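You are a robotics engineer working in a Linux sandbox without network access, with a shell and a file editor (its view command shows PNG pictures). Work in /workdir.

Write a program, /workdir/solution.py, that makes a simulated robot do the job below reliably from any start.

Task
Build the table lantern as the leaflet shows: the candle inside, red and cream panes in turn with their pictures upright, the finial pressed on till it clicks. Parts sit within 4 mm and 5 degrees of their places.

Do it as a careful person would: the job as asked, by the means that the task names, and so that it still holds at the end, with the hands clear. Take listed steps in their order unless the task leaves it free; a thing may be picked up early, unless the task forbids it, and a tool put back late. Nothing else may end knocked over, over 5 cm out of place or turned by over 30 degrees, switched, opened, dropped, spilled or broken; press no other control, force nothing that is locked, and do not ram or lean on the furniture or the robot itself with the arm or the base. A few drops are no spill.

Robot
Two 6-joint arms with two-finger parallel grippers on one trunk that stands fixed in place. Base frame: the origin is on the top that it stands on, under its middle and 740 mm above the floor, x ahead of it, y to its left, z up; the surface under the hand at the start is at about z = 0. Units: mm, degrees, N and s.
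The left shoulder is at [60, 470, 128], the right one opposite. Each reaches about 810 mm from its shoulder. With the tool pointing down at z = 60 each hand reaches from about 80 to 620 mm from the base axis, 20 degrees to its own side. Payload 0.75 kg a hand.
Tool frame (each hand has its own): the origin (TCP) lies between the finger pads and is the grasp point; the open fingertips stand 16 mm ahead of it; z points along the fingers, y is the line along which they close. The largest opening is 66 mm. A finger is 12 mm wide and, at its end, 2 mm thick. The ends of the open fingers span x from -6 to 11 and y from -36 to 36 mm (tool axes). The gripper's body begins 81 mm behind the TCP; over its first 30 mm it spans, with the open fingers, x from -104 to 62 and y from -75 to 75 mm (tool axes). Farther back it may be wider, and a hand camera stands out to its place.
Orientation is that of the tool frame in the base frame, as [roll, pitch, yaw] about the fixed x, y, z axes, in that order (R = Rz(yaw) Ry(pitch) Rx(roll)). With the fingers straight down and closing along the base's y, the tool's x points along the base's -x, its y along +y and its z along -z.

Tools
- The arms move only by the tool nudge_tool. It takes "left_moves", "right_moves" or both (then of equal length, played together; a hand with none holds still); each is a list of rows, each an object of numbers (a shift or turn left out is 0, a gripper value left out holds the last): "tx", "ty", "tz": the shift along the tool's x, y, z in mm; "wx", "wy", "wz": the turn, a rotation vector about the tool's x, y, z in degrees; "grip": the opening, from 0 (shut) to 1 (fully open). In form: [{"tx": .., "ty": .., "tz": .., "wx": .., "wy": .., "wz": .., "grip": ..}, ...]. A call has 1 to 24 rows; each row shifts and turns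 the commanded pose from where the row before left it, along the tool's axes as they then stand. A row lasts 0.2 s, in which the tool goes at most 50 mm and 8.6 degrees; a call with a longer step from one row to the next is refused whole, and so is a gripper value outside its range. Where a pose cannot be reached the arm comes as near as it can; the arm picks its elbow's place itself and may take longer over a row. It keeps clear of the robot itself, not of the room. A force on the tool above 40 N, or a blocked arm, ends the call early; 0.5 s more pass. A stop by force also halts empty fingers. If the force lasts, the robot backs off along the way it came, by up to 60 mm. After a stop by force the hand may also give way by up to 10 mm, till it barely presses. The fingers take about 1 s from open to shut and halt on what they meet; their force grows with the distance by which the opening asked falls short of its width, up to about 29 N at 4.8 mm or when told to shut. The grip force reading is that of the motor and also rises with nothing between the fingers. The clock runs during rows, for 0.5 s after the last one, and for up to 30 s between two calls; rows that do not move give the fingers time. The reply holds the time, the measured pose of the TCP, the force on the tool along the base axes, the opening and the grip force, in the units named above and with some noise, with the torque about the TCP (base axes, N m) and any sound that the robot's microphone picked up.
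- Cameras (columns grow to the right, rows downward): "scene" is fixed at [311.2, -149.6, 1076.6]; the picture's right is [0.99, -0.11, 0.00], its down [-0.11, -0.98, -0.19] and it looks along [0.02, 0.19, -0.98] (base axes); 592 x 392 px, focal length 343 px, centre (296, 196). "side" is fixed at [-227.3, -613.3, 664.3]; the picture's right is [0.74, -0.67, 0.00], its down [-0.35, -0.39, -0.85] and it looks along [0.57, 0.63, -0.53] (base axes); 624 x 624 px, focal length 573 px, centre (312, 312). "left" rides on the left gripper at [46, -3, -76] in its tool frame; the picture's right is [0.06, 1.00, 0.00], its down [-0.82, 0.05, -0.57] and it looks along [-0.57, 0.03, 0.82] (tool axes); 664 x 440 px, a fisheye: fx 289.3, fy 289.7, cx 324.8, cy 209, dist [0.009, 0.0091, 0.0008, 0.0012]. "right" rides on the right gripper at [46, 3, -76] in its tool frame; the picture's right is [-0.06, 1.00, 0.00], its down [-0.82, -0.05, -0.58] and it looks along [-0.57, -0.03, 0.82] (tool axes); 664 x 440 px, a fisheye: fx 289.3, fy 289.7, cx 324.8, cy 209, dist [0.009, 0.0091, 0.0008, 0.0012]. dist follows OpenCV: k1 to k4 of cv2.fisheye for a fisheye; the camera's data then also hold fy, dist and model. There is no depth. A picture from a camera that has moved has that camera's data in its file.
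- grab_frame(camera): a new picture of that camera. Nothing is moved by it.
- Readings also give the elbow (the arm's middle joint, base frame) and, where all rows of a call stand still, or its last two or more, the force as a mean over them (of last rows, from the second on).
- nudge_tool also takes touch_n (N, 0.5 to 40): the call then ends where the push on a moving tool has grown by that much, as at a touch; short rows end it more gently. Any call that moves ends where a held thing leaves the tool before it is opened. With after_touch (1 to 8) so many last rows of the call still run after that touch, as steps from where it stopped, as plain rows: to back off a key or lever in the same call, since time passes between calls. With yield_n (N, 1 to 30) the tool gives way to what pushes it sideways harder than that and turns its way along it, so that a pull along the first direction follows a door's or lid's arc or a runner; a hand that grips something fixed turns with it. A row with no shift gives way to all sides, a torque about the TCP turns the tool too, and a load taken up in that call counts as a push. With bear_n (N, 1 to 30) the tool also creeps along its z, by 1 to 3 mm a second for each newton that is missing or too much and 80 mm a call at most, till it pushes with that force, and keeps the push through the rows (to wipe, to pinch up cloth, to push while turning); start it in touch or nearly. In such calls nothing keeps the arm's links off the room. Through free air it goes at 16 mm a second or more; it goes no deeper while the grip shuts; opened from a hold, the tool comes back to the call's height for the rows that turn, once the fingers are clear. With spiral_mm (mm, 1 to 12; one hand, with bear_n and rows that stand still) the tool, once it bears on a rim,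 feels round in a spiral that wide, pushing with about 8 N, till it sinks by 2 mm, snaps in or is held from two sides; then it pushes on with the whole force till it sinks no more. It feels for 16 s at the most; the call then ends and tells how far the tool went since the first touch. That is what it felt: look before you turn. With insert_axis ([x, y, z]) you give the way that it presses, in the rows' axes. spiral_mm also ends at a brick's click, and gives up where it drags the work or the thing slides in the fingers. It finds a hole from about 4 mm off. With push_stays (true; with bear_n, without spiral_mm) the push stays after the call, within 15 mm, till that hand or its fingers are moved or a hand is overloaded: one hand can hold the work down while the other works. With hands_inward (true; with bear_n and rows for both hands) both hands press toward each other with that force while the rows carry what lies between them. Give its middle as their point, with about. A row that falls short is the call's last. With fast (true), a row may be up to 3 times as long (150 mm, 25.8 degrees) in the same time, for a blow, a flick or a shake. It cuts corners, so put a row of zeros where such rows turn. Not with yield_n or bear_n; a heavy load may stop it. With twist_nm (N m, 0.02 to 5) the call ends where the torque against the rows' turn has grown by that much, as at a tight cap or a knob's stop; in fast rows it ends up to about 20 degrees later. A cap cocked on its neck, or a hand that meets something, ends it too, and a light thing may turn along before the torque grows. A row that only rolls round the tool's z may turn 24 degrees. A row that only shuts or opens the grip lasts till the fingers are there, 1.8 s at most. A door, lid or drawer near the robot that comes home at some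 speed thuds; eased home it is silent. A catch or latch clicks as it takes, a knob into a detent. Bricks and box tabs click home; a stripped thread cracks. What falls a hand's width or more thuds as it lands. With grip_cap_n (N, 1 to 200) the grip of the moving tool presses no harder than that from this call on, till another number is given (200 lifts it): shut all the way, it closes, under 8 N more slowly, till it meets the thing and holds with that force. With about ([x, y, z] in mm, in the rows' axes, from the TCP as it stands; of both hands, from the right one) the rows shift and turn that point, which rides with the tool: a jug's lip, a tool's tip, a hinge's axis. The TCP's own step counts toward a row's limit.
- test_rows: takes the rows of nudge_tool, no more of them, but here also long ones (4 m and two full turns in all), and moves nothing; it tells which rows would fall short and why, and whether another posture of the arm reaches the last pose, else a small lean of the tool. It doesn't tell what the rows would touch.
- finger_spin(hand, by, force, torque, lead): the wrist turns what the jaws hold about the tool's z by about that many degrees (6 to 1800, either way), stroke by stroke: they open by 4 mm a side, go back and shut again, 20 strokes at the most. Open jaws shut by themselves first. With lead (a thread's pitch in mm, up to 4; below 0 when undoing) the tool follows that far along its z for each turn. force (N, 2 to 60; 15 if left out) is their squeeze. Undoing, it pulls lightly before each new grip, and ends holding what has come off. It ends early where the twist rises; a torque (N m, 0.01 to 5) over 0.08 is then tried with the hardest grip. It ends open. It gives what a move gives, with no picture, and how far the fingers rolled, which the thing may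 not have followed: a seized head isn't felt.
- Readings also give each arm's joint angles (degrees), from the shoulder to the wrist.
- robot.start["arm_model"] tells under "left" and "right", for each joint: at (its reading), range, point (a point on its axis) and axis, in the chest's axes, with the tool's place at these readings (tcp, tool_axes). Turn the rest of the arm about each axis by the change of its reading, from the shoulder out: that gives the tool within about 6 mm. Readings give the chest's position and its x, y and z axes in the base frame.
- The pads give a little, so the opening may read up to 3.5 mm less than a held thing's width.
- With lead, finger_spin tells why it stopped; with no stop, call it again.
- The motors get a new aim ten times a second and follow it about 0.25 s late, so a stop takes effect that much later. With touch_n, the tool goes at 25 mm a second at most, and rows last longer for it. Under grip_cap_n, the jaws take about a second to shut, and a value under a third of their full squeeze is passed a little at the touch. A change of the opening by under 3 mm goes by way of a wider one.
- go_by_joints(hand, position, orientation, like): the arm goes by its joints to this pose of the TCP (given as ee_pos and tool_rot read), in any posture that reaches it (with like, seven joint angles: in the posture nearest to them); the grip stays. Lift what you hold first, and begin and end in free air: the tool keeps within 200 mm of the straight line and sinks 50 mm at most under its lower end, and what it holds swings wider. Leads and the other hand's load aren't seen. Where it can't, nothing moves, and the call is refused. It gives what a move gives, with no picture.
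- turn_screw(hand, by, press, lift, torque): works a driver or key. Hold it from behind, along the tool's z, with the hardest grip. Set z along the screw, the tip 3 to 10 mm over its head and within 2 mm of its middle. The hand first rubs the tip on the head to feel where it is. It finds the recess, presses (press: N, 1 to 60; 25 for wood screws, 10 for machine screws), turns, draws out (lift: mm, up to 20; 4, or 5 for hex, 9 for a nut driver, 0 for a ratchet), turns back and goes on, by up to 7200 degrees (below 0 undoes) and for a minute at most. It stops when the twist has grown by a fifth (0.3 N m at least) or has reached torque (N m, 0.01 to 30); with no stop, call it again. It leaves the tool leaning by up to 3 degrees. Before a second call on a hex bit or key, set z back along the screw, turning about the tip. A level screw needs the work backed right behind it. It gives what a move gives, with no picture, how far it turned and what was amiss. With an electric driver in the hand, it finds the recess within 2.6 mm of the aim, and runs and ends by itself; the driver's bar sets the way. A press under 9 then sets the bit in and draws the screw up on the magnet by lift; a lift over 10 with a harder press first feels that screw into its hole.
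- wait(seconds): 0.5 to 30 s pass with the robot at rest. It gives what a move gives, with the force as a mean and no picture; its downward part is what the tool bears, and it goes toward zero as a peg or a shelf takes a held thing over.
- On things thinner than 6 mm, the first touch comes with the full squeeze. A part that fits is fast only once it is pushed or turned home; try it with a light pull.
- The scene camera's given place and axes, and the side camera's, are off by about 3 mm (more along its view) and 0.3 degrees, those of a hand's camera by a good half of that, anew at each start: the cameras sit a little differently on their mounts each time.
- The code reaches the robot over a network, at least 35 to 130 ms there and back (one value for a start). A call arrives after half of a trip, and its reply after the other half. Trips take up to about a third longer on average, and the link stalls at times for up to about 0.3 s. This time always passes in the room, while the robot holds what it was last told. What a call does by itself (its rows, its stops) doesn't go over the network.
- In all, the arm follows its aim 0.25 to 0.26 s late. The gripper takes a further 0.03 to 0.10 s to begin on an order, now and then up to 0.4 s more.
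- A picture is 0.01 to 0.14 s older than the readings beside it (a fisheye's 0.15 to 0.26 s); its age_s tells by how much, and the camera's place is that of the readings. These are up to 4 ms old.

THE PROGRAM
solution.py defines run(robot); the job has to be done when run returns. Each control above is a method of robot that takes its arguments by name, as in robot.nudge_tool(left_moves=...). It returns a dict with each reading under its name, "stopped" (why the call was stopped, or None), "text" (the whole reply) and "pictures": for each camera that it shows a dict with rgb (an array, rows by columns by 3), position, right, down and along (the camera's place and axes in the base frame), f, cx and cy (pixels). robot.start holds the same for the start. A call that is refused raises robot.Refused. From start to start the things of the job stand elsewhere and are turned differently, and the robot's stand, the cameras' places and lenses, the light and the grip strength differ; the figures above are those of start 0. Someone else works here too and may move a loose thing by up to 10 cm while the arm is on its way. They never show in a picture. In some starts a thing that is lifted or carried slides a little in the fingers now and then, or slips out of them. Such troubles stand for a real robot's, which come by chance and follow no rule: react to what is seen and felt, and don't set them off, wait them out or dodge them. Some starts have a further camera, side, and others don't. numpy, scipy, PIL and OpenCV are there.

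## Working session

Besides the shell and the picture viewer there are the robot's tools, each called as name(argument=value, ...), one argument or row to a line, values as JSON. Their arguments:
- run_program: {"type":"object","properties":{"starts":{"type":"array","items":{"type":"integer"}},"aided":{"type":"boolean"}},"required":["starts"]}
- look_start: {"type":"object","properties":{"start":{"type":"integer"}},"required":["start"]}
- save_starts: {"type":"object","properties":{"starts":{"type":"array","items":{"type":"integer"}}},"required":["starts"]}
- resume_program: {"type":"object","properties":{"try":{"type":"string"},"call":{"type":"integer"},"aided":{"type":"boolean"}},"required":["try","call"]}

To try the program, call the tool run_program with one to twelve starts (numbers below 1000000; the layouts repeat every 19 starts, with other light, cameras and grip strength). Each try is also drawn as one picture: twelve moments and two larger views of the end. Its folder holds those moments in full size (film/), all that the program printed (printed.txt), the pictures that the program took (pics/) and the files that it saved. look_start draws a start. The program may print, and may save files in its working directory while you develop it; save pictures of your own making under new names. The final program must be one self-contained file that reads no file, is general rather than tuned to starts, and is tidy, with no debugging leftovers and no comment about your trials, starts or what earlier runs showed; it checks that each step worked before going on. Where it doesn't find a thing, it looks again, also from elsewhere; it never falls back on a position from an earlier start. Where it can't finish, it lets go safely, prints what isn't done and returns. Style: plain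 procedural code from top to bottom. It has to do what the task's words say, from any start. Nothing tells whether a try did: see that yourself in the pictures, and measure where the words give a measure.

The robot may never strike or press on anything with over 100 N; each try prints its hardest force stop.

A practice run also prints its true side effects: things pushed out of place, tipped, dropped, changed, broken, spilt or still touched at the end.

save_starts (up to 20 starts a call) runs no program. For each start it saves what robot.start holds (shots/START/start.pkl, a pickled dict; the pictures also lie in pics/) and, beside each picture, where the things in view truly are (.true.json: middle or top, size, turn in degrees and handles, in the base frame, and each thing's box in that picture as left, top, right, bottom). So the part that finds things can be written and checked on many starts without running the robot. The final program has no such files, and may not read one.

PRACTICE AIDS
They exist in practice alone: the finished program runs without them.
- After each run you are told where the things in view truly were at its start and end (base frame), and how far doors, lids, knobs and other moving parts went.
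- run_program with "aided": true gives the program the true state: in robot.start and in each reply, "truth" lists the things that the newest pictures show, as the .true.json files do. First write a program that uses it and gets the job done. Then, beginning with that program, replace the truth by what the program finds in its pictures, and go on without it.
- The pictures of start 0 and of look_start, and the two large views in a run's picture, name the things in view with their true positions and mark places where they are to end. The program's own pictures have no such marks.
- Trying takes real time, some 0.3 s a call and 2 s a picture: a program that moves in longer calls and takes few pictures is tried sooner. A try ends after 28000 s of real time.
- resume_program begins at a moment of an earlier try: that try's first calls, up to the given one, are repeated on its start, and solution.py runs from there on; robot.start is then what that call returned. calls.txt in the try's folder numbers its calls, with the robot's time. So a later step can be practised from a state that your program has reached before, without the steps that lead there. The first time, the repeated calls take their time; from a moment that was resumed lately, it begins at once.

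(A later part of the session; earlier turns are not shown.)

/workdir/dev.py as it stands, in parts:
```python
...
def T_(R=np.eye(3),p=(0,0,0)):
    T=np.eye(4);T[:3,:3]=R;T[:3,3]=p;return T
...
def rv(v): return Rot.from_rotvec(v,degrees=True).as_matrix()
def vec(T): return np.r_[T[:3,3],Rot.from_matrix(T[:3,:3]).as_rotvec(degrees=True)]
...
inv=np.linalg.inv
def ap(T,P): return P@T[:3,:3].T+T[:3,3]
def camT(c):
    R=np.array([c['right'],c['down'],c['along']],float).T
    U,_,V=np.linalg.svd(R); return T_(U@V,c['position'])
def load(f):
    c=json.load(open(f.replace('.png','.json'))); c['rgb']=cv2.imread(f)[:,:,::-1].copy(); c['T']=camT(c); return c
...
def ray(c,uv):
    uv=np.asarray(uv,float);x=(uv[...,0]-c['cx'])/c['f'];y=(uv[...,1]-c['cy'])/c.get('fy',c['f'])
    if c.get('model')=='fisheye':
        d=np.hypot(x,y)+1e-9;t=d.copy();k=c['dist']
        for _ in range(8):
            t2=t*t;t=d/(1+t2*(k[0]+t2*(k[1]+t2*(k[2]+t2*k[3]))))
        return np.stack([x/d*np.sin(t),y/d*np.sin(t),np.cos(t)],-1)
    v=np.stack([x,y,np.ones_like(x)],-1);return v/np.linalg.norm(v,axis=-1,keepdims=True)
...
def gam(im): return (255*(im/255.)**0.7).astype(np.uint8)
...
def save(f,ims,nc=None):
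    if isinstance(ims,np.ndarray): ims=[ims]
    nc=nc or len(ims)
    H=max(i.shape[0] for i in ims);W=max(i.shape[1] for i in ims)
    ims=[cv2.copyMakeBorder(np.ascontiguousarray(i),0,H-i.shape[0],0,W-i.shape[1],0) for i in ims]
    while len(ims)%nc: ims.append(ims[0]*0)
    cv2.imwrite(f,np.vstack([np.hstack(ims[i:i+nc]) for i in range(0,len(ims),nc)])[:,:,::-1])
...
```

```bash
cd /workdir; cat >> dev.py <<'E'
def rpy(a): return Rot.from_euler('xyz',a,degrees=True).as_matrix()
def poseT(r,h): return T_(rpy(r[h+'_tool_rot']),r[h+'_ee_pos'])
JJ=[0,1,3,4,5,6]
def fk(m,q,jac=False):
    T=T_(p=(0,0,128.));ax=[];pt=[]
    for k,j in enumerate(JJ):
        a=np.array(m['axis'][j],float);a/=np.linalg.norm(a);p=np.array(m['point'][j],float)
        ax.append(T[:3,:3]@a);pt.append(ap(T,p))
        R=rv(a*(q[k]-m['at'][j]));T=T@T_(R,p-R@p)
    A=np.array(m['tool_axes'],float).T;U,_,V=np.linalg.svd(A)
    T=T@T_(U@V,m['tcp'])
    if jac: return T,np.array([np.r_[np.cross(a,T[:3,3]-p)*np.pi/180,a] for a,p in zip(ax,pt)]).T
    return T
def diff(A,B): return np.r_[A[:3,3]-B[:3,3],Rot.from_matrix(A[:3,:3]@B[:3,:3].T).as_rotvec(degrees=True)]
E
cat > /tmp/a.py <<'E'
import sys;sys.path.insert(0,'/workdir')
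from dev import *
L=pickle.load(open('runs/003_start14/log.pkl','rb'));S=pickle.load(open('shots/14/start.pkl','rb'))
for l in L:
    h=l['h'];m=S['arm_model'][h];q=np.array(l['r'][h+'_joint angles'])[JJ]
    T,J=fk(m,q,True);M=poseT(l['r'],h);C=T_(l['cmd'][1],l['cmd'][0])
    if l['tag'] in('stair1','stair2','poses'): print(l['tag'][-2:],(C[:3,3]-[230,50,140]).round(1),diff(M,C)[:3].round(1),'e',np.linalg.solve(J,diff(C,M)), *(['fk',diff(T,M)[:3].round(1)] if l['tag']=='poses' else []))
E
python3 /tmp/a.py | tr -s ' '
```

```text
r1 [0. 1.5 0. ] [-0.3 -0.2 -7. ] e [-0.3 -0.93 0.06 0.6 -0.08 -0.52]
r1 [0. 3. 0.] [-0.2 -1.1 -7.6] e [-0.35 -1.19 0.34 0.63 -0.2 -0.57]
r1 [0. 4.5 0. ] [-0.5 -0.7 -9.7] e [-0.38 -1.4 0.25 0.65 -0.21 -0.6 ]
r1 [0. 6. 0.] [ 0. -0.3 -11. ] e [-0.28 -1.51 0.16 0.6 -0.13 -0.5 ]
r1 [0. 7.5 0. ] [ -0.2 0. -10.3] e [-0.29 -1.41 0.13 0.6 -0.2 -0.51]
r1 [0. 9. 0.] [ 0.1 -0.7 -10.1] e [-0.29 -1.55 0.38 0.6 -0.32 -0.51]
r1 [ 0. 10.5 0. ] [ -0.5 -0.5 -10. ] e [-0.35 -1.47 0.26 0.6 -0.28 -0.57]
r1 [ 0. 12. 0.] [ -0.4 -0.5 -10. ] e [-0.34 -1.47 0.26 0.6 -0.28 -0.56]
r1 [ 0. 10.5 0. ] [-0.3 1. -9.9] e [-0.3 -1.18 -0.16 0.7 -0.11 -0.54]
r1 [0. 9. 0.] [-0.2 2.5 -9.8] e [-0.2 -0.85 -0.64 0.66 0.14 -0.44]
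r1 [0. 7.5 0. ] [ 0.4 3.1 -8.3] e [-0.08 -0.66 -0.63 0.63 0.03 -0.31]
r1 [0. 6. 0.] [ 1. 3. -5.5] e [-0.03 -0.3 -0.63 0.67 0.11 -0.26]
r1 [0. 4.5 0. ] [ 1.6 3.1 -3.5] e [ 0.06 -0.03 -0.64 0.65 0.18 -0.17]
r1 [0. 3. 0.] [ 1.8 3.1 -2.8] e [ 0.08 -0.01 -0.53 0.65 0.05 -0.14]
r1 [0. 1.5 0. ] [ 1.1 2.7 -3.2] e [-0.02 -0.05 -0.55 0.64 0.1 -0.24]
r1 [0. 0. 0.] [ 1.2 3.7 -3.7] e [ 0.04 0.11 -0.89 0.64 0.28 -0.18]
r1 [ 0. -1.5 0. ] [ 1.8 3.3 -3.8] e [ 0.09 -0.01 -0.73 0.64 0.24 -0.13]
r1 [ 0. -3. 0.] [ 0.8 2.7 -3.7] e [-0.06 -0.04 -0.66 0.64 0.2 -0.27]
r1 [ 0. -4.5 0. ] [ 1. 3.2 -3.5] e [-0.05 0.07 -0.79 0.73 0.26 -0.28]
r1 [ 0. -6. 0.] [ 2. 3. -3.1] e [ 0.1 -0.05 -0.53 0.64 0.08 -0.11]
r1 [ 0. -7.5 0. ] [ 2.2 3.6 -3.9] e [ 0.15 0.02 -0.79 0.64 0.27 -0.07]
r1 [ 0. -9. 0.] [ 2.5 3.3 -3.4] e [ 0.13 -0.01 -0.65 0.73 0.19 -0.1 ]
r1 [ 0. -10.5 0. ] [ 2. 3. -4.2] e [ 0.06 -0.06 -0.73 0.73 0.32 -0.17]
r1 [ 0. -12. 0.] [ 2.5 3. -4.1] e [ 0.15 -0.11 -0.62 0.64 0.23 -0.05]
r1 [ 0. -10.5 0. ] [ 2.4 1.4 -4.1] e [ 0.07 -0.41 -0.16 0.64 0.06 -0.14]
r1 [ 0. -9. 0.] [ 2.4 -0.1 -4.2] e [ 0. -0.69 0.27 0.64 -0.08 -0.2 ]
r1 [ 0. -7.5 0. ] [ 1.5 -0.2 -6.3] e [-0.13 -1.01 0.35 0.69 -0.26 -0.34]
r1 [ 0. -6. 0.] [ 1.3 -0.2 -8.5] e [-0.16 -1.3 0.37 0.7 -0.3 -0.38]
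r1 [ 0. -4.5 0. ] [ 1.3 -0.1 -10.7] e [-0.15 -1.53 0.29 0.69 -0.22 -0.37]
r1 [ 0. -3. 0.] [ 0.7 -0.1 -11.6] e [-0.22 -1.52 0.1 0.68 -0.03 -0.45]
r1 [ 0. -1.5 0. ] [ 1. 0. -11.1] e [-0.18 -1.5 0.16 0.69 -0.11 -0.41]
r1 [0. 0. 0.] [ 1.1 0. -10.5] e [-0.17 -1.48 0.24 0.69 -0.21 -0.4 ]
r2 [0. 0. 1.5] [ 1.1 0.1 -11.9] e [-0.17 -1.52 0.02 0.69 0.04 -0.4 ]
r2 [0. 0. 3.] [ 1. 0.7 -13.2] e [-0.13 -1.54 -0.2 0.63 0.16 -0.35]
r2 [0. 0. 4.5] [ 0.7 1.2 -14.5] e [-0.17 -1.61 -0.36 0.71 0.2 -0.41]
r2 [0. 0. 6.] [ 0.7 1.2 -14.6] e [-0.17 -1.6 -0.39 0.71 0.22 -0.4 ]
r2 [0. 0. 7.5] [ 0.5 1.9 -15.1] e [-0.15 -1.63 -0.46 0.69 0.09 -0.38]
r2 [0. 0. 9.] [ 0.5 1.8 -15.1] e [-0.16 -1.63 -0.44 0.69 0.09 -0.38]
r2 [ 0. 0. 10.5] [ 0.6 1.6 -15.2] e [-0.15 -1.67 -0.41 0.69 0.09 -0.37]
r2 [ 0. 0. 12.] [ 0.6 1.4 -15.2] e [-0.16 -1.7 -0.36 0.69 0.07 -0.38]
r2 [ 0. 0. 10.5] [ 0.6 1.3 -13.4] e [-0.15 -1.59 -0.18 0.65 -0.13 -0.36]
r2 [0. 0. 9.] [ 0.7 1.1 -11.7] e [-0.17 -1.48 -0.01 0.7 -0.27 -0.39]
r2 [0. 0. 7.5] [ 1.3 0.2 -10.2] e [-0.15 -1.48 0.29 0.73 -0.35 -0.37]
r2 [0. 0. 6.] [ 1.4 -0.1 -9. ] e [-0.12 -1.38 0.36 0.65 -0.35 -0.33]
r2 [0. 0. 4.5] [ 1.4 -0.3 -8.4] e [-0.16 -1.31 0.37 0.71 -0.3 -0.38]
r2 [0. 0. 3.] [ 1.5 -0.6 -7.2] e [-0.14 -1.27 0.54 0.67 -0.42 -0.36]
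r2 [0. 0. 1.5] [ 1.4 0.1 -8.3] e [-0.12 -1.17 0.19 0.67 -0.15 -0.35]
r2 [0. 0. 0.] [ 1.6 -0.2 -7.8] e [-0.14 -1.14 0.23 0.73 -0.1 -0.38]
r2 [ 0. 0. -1.5] [ 1.3 0. -7.6] e [-0.16 -1.08 0.18 0.73 -0.11 -0.4 ]
r2 [ 0. 0. -3.] [ 1.3 0. -6.2] e [-0.15 -0.96 0.27 0.69 -0.22 -0.38]
r2 [ 0. 0. -4.5] [ 1.2 -0.5 -5.8] e [-0.18 -1.03 0.45 0.69 -0.34 -0.42]
r2 [ 0. 0. -6.] [ 1.3 -0.3 -5.1] e [-0.15 -0.91 0.41 0.66 -0.32 -0.37]
r2 [ 0. 0. -7.5] [ 1.4 -0.4 -4.8] e [-0.16 -0.84 0.35 0.72 -0.2 -0.31]
r2 [ 0. 0. -9.] [ 1.5 -0.6 -3.7] e [-0.15 -0.77 0.47 0.68 -0.29 -0.28]
r2 [ 0. 0. -10.5] [ 1.3 0. -4.3] e [-0.14 -0.68 0.2 0.68 -0.12 -0.28]
r2 [ 0. 0. -12.] [ 1.2 -0.1 -3.7] e [-0.14 -0.6 0.2 0.64 -0.11 -0.28]
r2 [ 0. 0. -10.5] [ 1.1 0. -5.3] e [-0.17 -0.71 0.05 0.68 0.06 -0.31]
r2 [ 0. 0. -9.] [ 1.1 0.1 -6.8] e [-0.16 -0.75 -0.17 0.68 0.33 -0.31]
r2 [ 0. 0. -7.5] [ 0.9 1.2 -8.2] e [-0.14 -0.81 -0.36 0.7 0.26 -0.29]
r2 [ 0. 0. -6.] [ 0.6 2. -9.4] e [-0.14 -0.91 -0.44 0.71 0.12 -0.4 ]
r2 [ 0. 0. -4.5] [ 0.3 2.2 -10.5] e [-0.19 -0.96 -0.58 0.75 0.22 -0.45]
r2 [ 0. 0. -3.] [ 0.1 2.5 -11. ] e [-0.17 -1. -0.63 0.69 0.17 -0.42]
r2 [ 0. 0. -1.5] [ 0.3 3. -11.8] e [-0.14 -1.01 -0.76 0.73 0.23 -0.39]
r2 [0. 0. 0.] [ 0.6 2.2 -11.3] e [-0.13 -1.09 -0.55 0.69 0.18 -0.37]
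es [ 4. -17. 60.] [ 0.7 1.8 -4.7] e [-0.15 0. -0.91 0.72 0.44 -0.12] fk [ 0.3 -0. 0.4]
es [ 4. -17. -10.] [ 1.8 -0.8 1.1] e [-0.12 -0.29 0.68 0.68 -0.44 -0.12] fk [ 0.1 0.2 -0.1]
es [ -7.7 -49.1 60. ] [ 1.1 1.6 -5.1] e [-0.09 0.09 -1.14 0.69 0.63 -0.32] fk [ 0.2 -0.2 0.4]
es [ -7.7 -49.1 -10. ] [ 0.6 1.6 -6.3] e [-0.15 -0.47 -0.43 0.7 0.13 -0.34] fk [-0.2 -0.1 0. ]
es [-37.3 -66.2 60. ] [ 1.5 2.2 -5.1] e [ 0.01 0.16 -1.27 0.56 0.55 -0.01] fk [ 0.4 -0.2 -0.1]
es [-37.3 -66.2 -10. ] [ 1.3 1.8 -8.1] e [-0.05 -0.88 -0.09 0.62 -0.28 0. ] fk [-0.3 0.1 -0.2]
es [-71. -60.3 60. ] [ 2.6 0.4 -18. ] e [ 0.06 -2. -0.19 0.62 -0.33 -0.22] fk [ 0.3 -0.3 0.1]
es [-71. -60.3 -10. ] [ 2.1 0.7 -9.5] e [ 0. -1.35 0.39 0.62 -0.49 -0.18] fk [0.6 0.3 0.4]
es [-37.3 -66.2 60. ] [-0.2 0.6 -3.7] e [-0.27 -0.51 0.14 0.69 -0.47 0.05] fk [ 0.2 -0.3 0.1]
es [-37.3 -66.2 -10. ] [-0.4 -0.3 -7.9] e [-0.35 -1.65 1.27 0.76 -1.35 -0.09] fk [0.5 0.3 0.2]
es [ -7.7 -49.1 60. ] [ 0.1 -0.9 -13.6] e [-0.28 -1.8 0.37 0.65 -0.6 0.02] fk [0.2 0. 0.6]
es [ -7.7 -49.1 -10. ] [ 2.7 0.3 -11. ] e [ 0.04 -1.86 0.99 0.67 -0.93 -0.02] fk [-0.1 0.1 0.2]
es [ 4. -17. 60.] [ -0.2 0.5 -15.6] e [-0.31 -1.48 -0.68 0.72 0.08 0.11] fk [-0.3 -0.3 0.1]
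es [ 4. -17. -10.] [ 1.8 0.6 -3.3] e [-0.07 -0.63 0.36 0.72 -0.41 0.01] fk [ 0.2 -0. -0.2]
es [-7.7 15.1 60. ] [ 1.2 -0.2 -14.2] e [-0.16 -1.86 -0.02 0.65 -0.33 0.19] fk [0. 0.1 0.1]
es [ -7.7 15.1 -10. ] [0.7 0.5 1.5] e [-0.2 -0.26 0.67 0.68 -0.95 -0.24] fk [-0.5 -0.3 0.1]
es [-37.3 32.2 60. ] [ 2.4 1.1 -11.4] e [ 0.04 -1.36 -0.33 0.67 -0.11 0.19] fk [-0.1 0.2 0.3]
es [-37.3 32.2 -10. ] [ 2. -0. 3.3] e [-0.07 -0.09 0.78 0.7 -0.88 -0.23] fk [ 0.3 0. -0.3]
es [-7.7 15.1 60. ] [-0.1 1. -2. ] e [-0.28 -0.14 -0.19 0.69 -0.12 -0.49] fk [ 0.1 -0.1 -0.4]
es [ -7.7 15.1 -10. ] [1. 0.3 3.4] e [-0.2 0.1 0.51 0.74 -0.65 -0.45] fk [ 0.4 -0.2 -0. ]
```

```bash
cd /workdir; cat >> dev.py <<'E'
def ik(m,T,q):
    q=np.array(q,float)
    for _ in range(20):
        F,J=fk(m,q,True);d=np.linalg.solve(J,diff(T,F));q+=np.clip(d,-20,20)
        if abs(d).max()<1e-5:break
    return q
def plot(series,W=600,H=300,title='',line=True):
    im=np.full((H,W,3),255,np.uint8);cols=[(200,0,0),(0,0,220),(0,140,0),(200,0,200),(0,150,150),(120,120,0)]
    X=np.concatenate([np.asarray(s[0],float) for s in series]);Y=np.concatenate([np.asarray(s[1],float) for s in series])
    x0,x1,y0,y1=np.nanmin(X),np.nanmax(X)+1e-9,np.nanmin(Y),np.nanmax(Y)+1e-9
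    f=lambda x,y:(int(45+(x-x0)/(x1-x0)*(W-55)),int(H-20-(y-y0)/(y1-y0)*(H-40)))
    for t in np.linspace(0,1,5):
        y=y0+t*(y1-y0);x=x0+t*(x1-x0)
        cv2.line(im,f(x0,y),f(x1,y),(220,220,220));cv2.putText(im,'%.2f'%y,(0,f(x0,y)[1]),0,0.35,(0,0,0))
        cv2.putText(im,'%.1f'%x,(f(x,y0)[0]-20,H-5),0,0.35,(0,0,0))
    for (x,y),c in zip(series,cols*5):
        p=[f(a,b) for a,b in zip(x,y) if np.isfinite(b)]
        for a in p: cv2.circle(im,a,2,c,-1)
        if line:
            for a,b in zip(p,p[1:]): cv2.line(im,a,b,c,1,cv2.LINE_AA)
    cv2.putText(im,title,(60,12),0,0.45,(0,0,0));return im
E
cat > /tmp/a.py <<'E'
import sys;sys.path.insert(0,'/workdir')
from dev import *
L=pickle.load(open('runs/003_start14/log.pkl','rb'));S=pickle.load(open('shots/14/start.pkl','rb'))
QC=[];QM=[];QR=[];F=[]
for l in L:
    if not l['tag'].startswith('stair'): continue
    h=l['h'];m=S['arm_model'][h];q=np.array(l['r'][h+'_joint angles'])[JJ]
    M=poseT(l['r'],h);C=T_(l['cmd'][1],l['cmd'][0])
    QC.append(ik(m,C,q));QM.append(ik(m,M,q));QR.append(q)
QC,QM,QR=map(np.array,(QC,QM,QR));t=np.arange(len(QC))
save('v/a.png',[plot([(t,QC[:,j]),(t,QM[:,j]),(t,QR[:,j])],900,300,'j%d'%j) for j in range(6)],2)
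E
python3 /tmp/a.py
```

```text
(no output)
```

View /workdir/v/a.png

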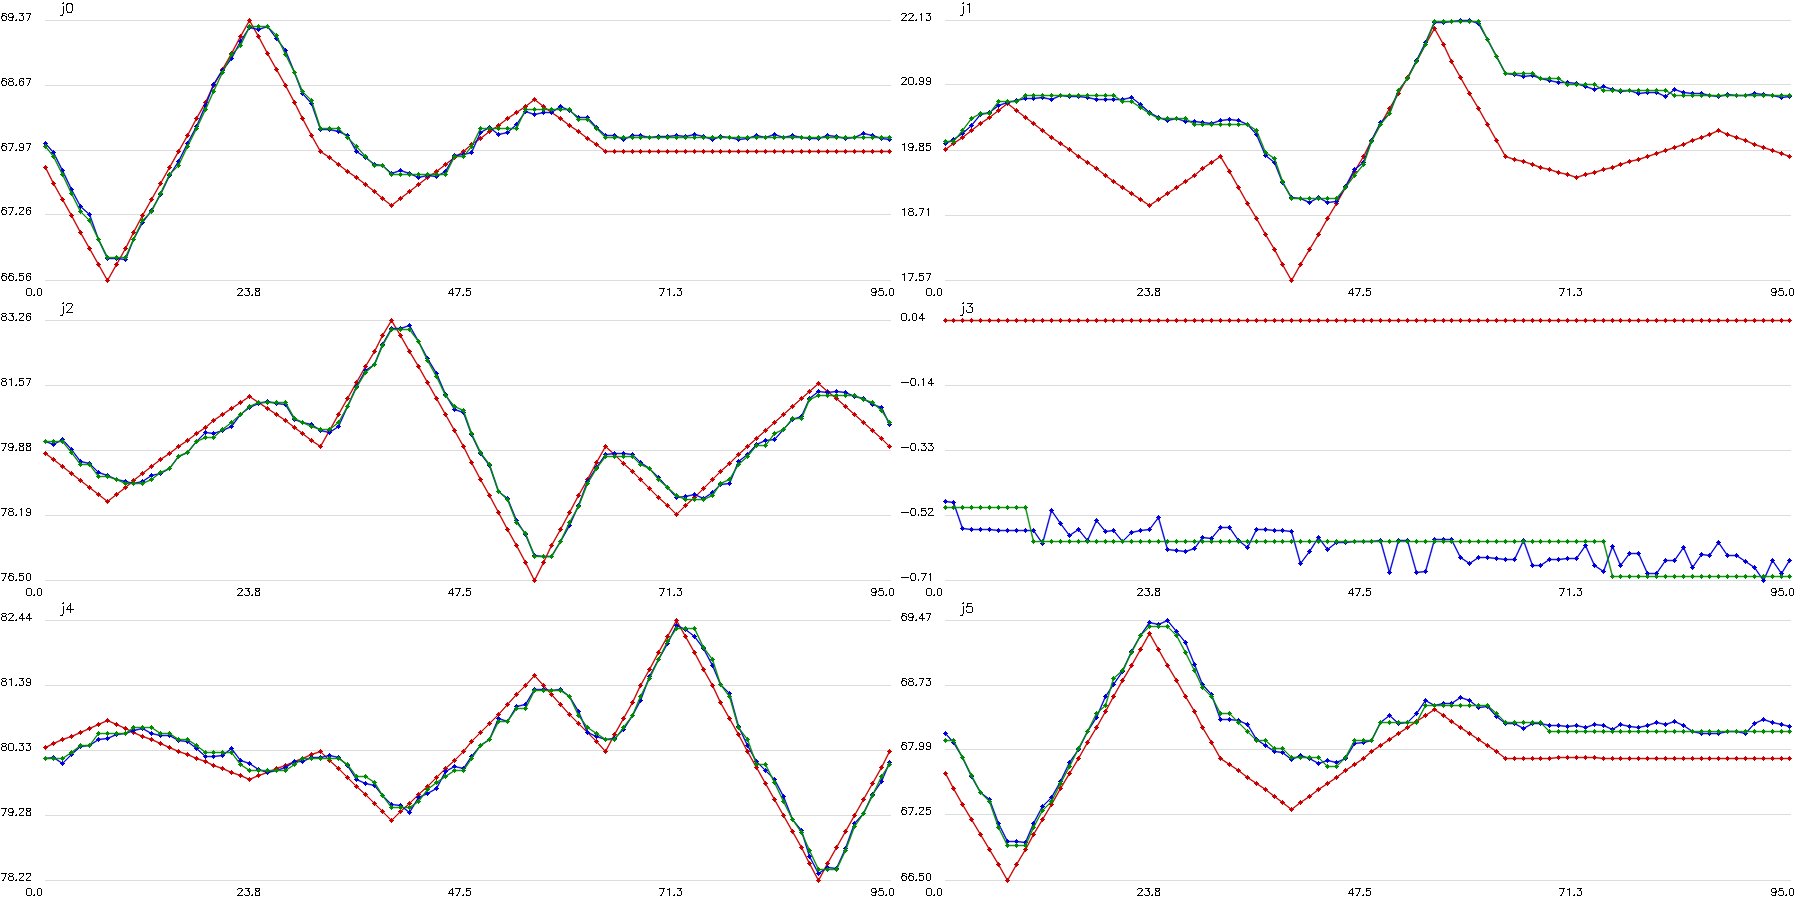

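```bash
cd /workdir; cat > /tmp/a.py <<'E'
import sys;sys.path.insert(0,'/workdir')
from dev import *
L=pickle.load(open('runs/003_start14/log.pkl','rb'))
ims=[gam(l['pics'][l['h']]['rgb']) for l in L if l['tag'] in('grip','back','side') and 'pics' in l]
print(len(ims))
save('v/a.png',[ims[i] for i in (0,2,3,5,6,7,8,9,10)],3)
E
python3 /tmp/a.py
```

```text
11
```

View /workdir/v/a.png

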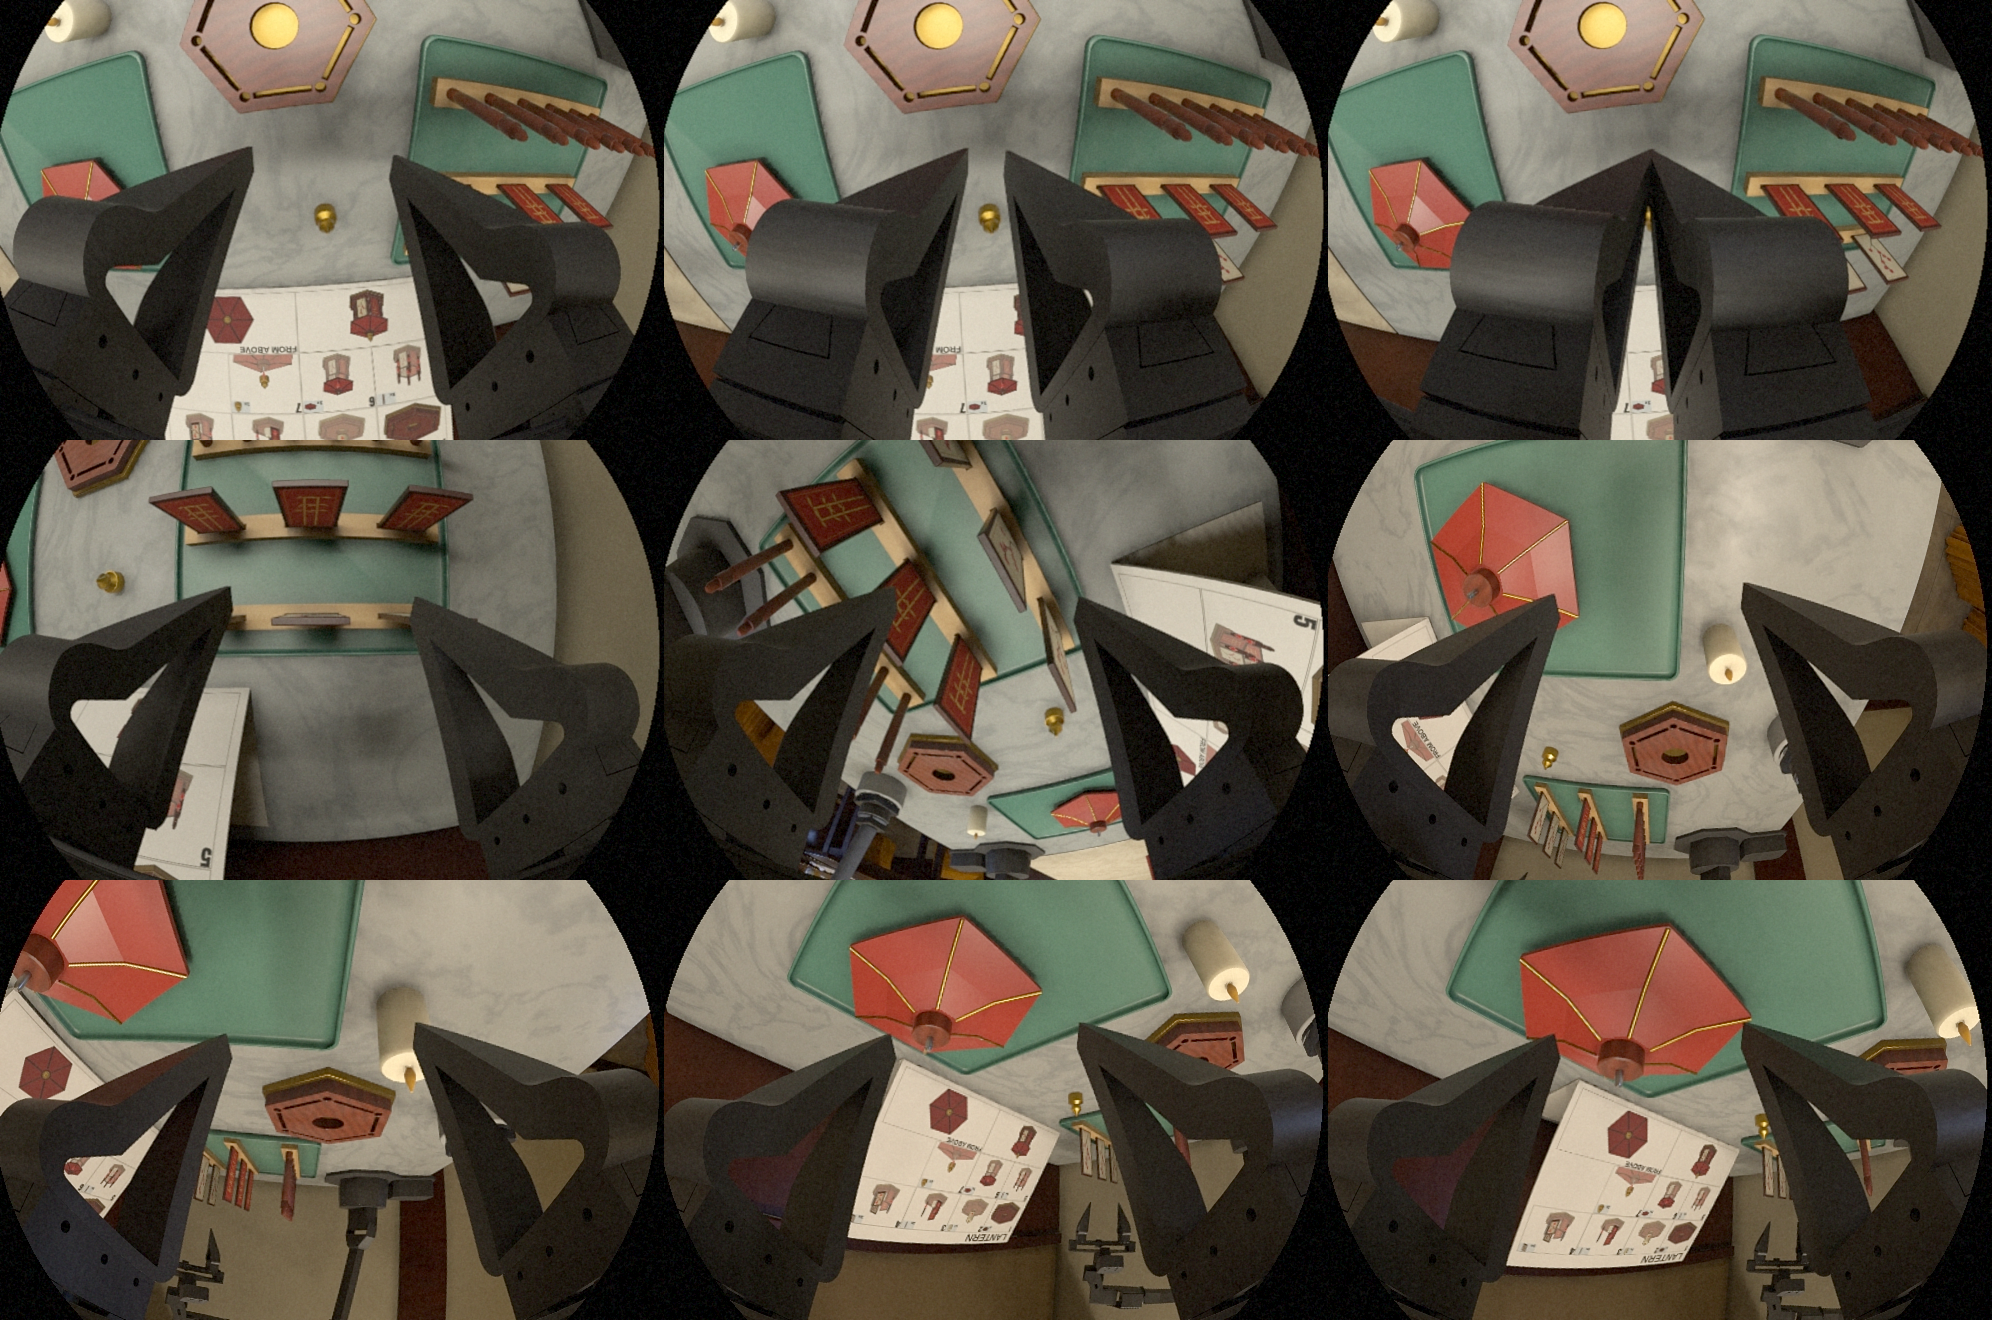

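```bash
cd /workdir; cat > /tmp/a.py <<'E'
import sys;sys.path.insert(0,'/workdir')
from dev import *
L=pickle.load(open('runs/003_start14/log.pkl','rb'))
G=[l for l in L if l['tag']=='grip' and 'pics' in l]
c=G[0]['pics']['left'];c['T']=camT(c)
Ttc=inv(poseT(G[0]['r'],'left'))@c['T'];print(vec(Ttc))
# same finger point at opening 50 and 0 (left finger in the picture: y<0)
for a,b in [((252,148),(324,149)),((253,168),(323,163)),((108,201),(210,201)),((30,197),(140,200)),((14,225),(122,240)),((190,392),(283,385)),((20,280),(125,308))]:
    o1=Ttc[:3,3]+[0,25,0];d1=Ttc[:3,:3]@ray(c,a);o2=Ttc[:3,3];d2=Ttc[:3,:3]@ray(c,b)
    t=np.linalg.lstsq(np.c_[d1,-d2],o2-o1,rcond=None)[0];print(o1+t[0]*d1,o2+t[1]*d2)
E
python3 /tmp/a.py
```

```text
[ 46.39  -2.08 -75.36 -28.05 -26.54  83.64]
[ 6.51 -0.13 15.94] [ 7.05 -0.14 16.18]
[-0.58  0.12 14.49] [ 1.92 -0.19 15.71]
[ 16.04 -21.84 -33.16] [ 16.88 -21.88 -32.6 ]
[ 27.15 -24.72 -48.7 ] [ 27.48 -24.73 -48.47]
[ 25.07 -25.43 -53.67] [ 25.09 -25.43 -53.65]
[-27.29  -7.1  -54.2 ] [-25.46  -8.2  -49.4 ]
[ 16.49 -26.72 -57.93] [ 16.57 -26.72 -57.81]
```

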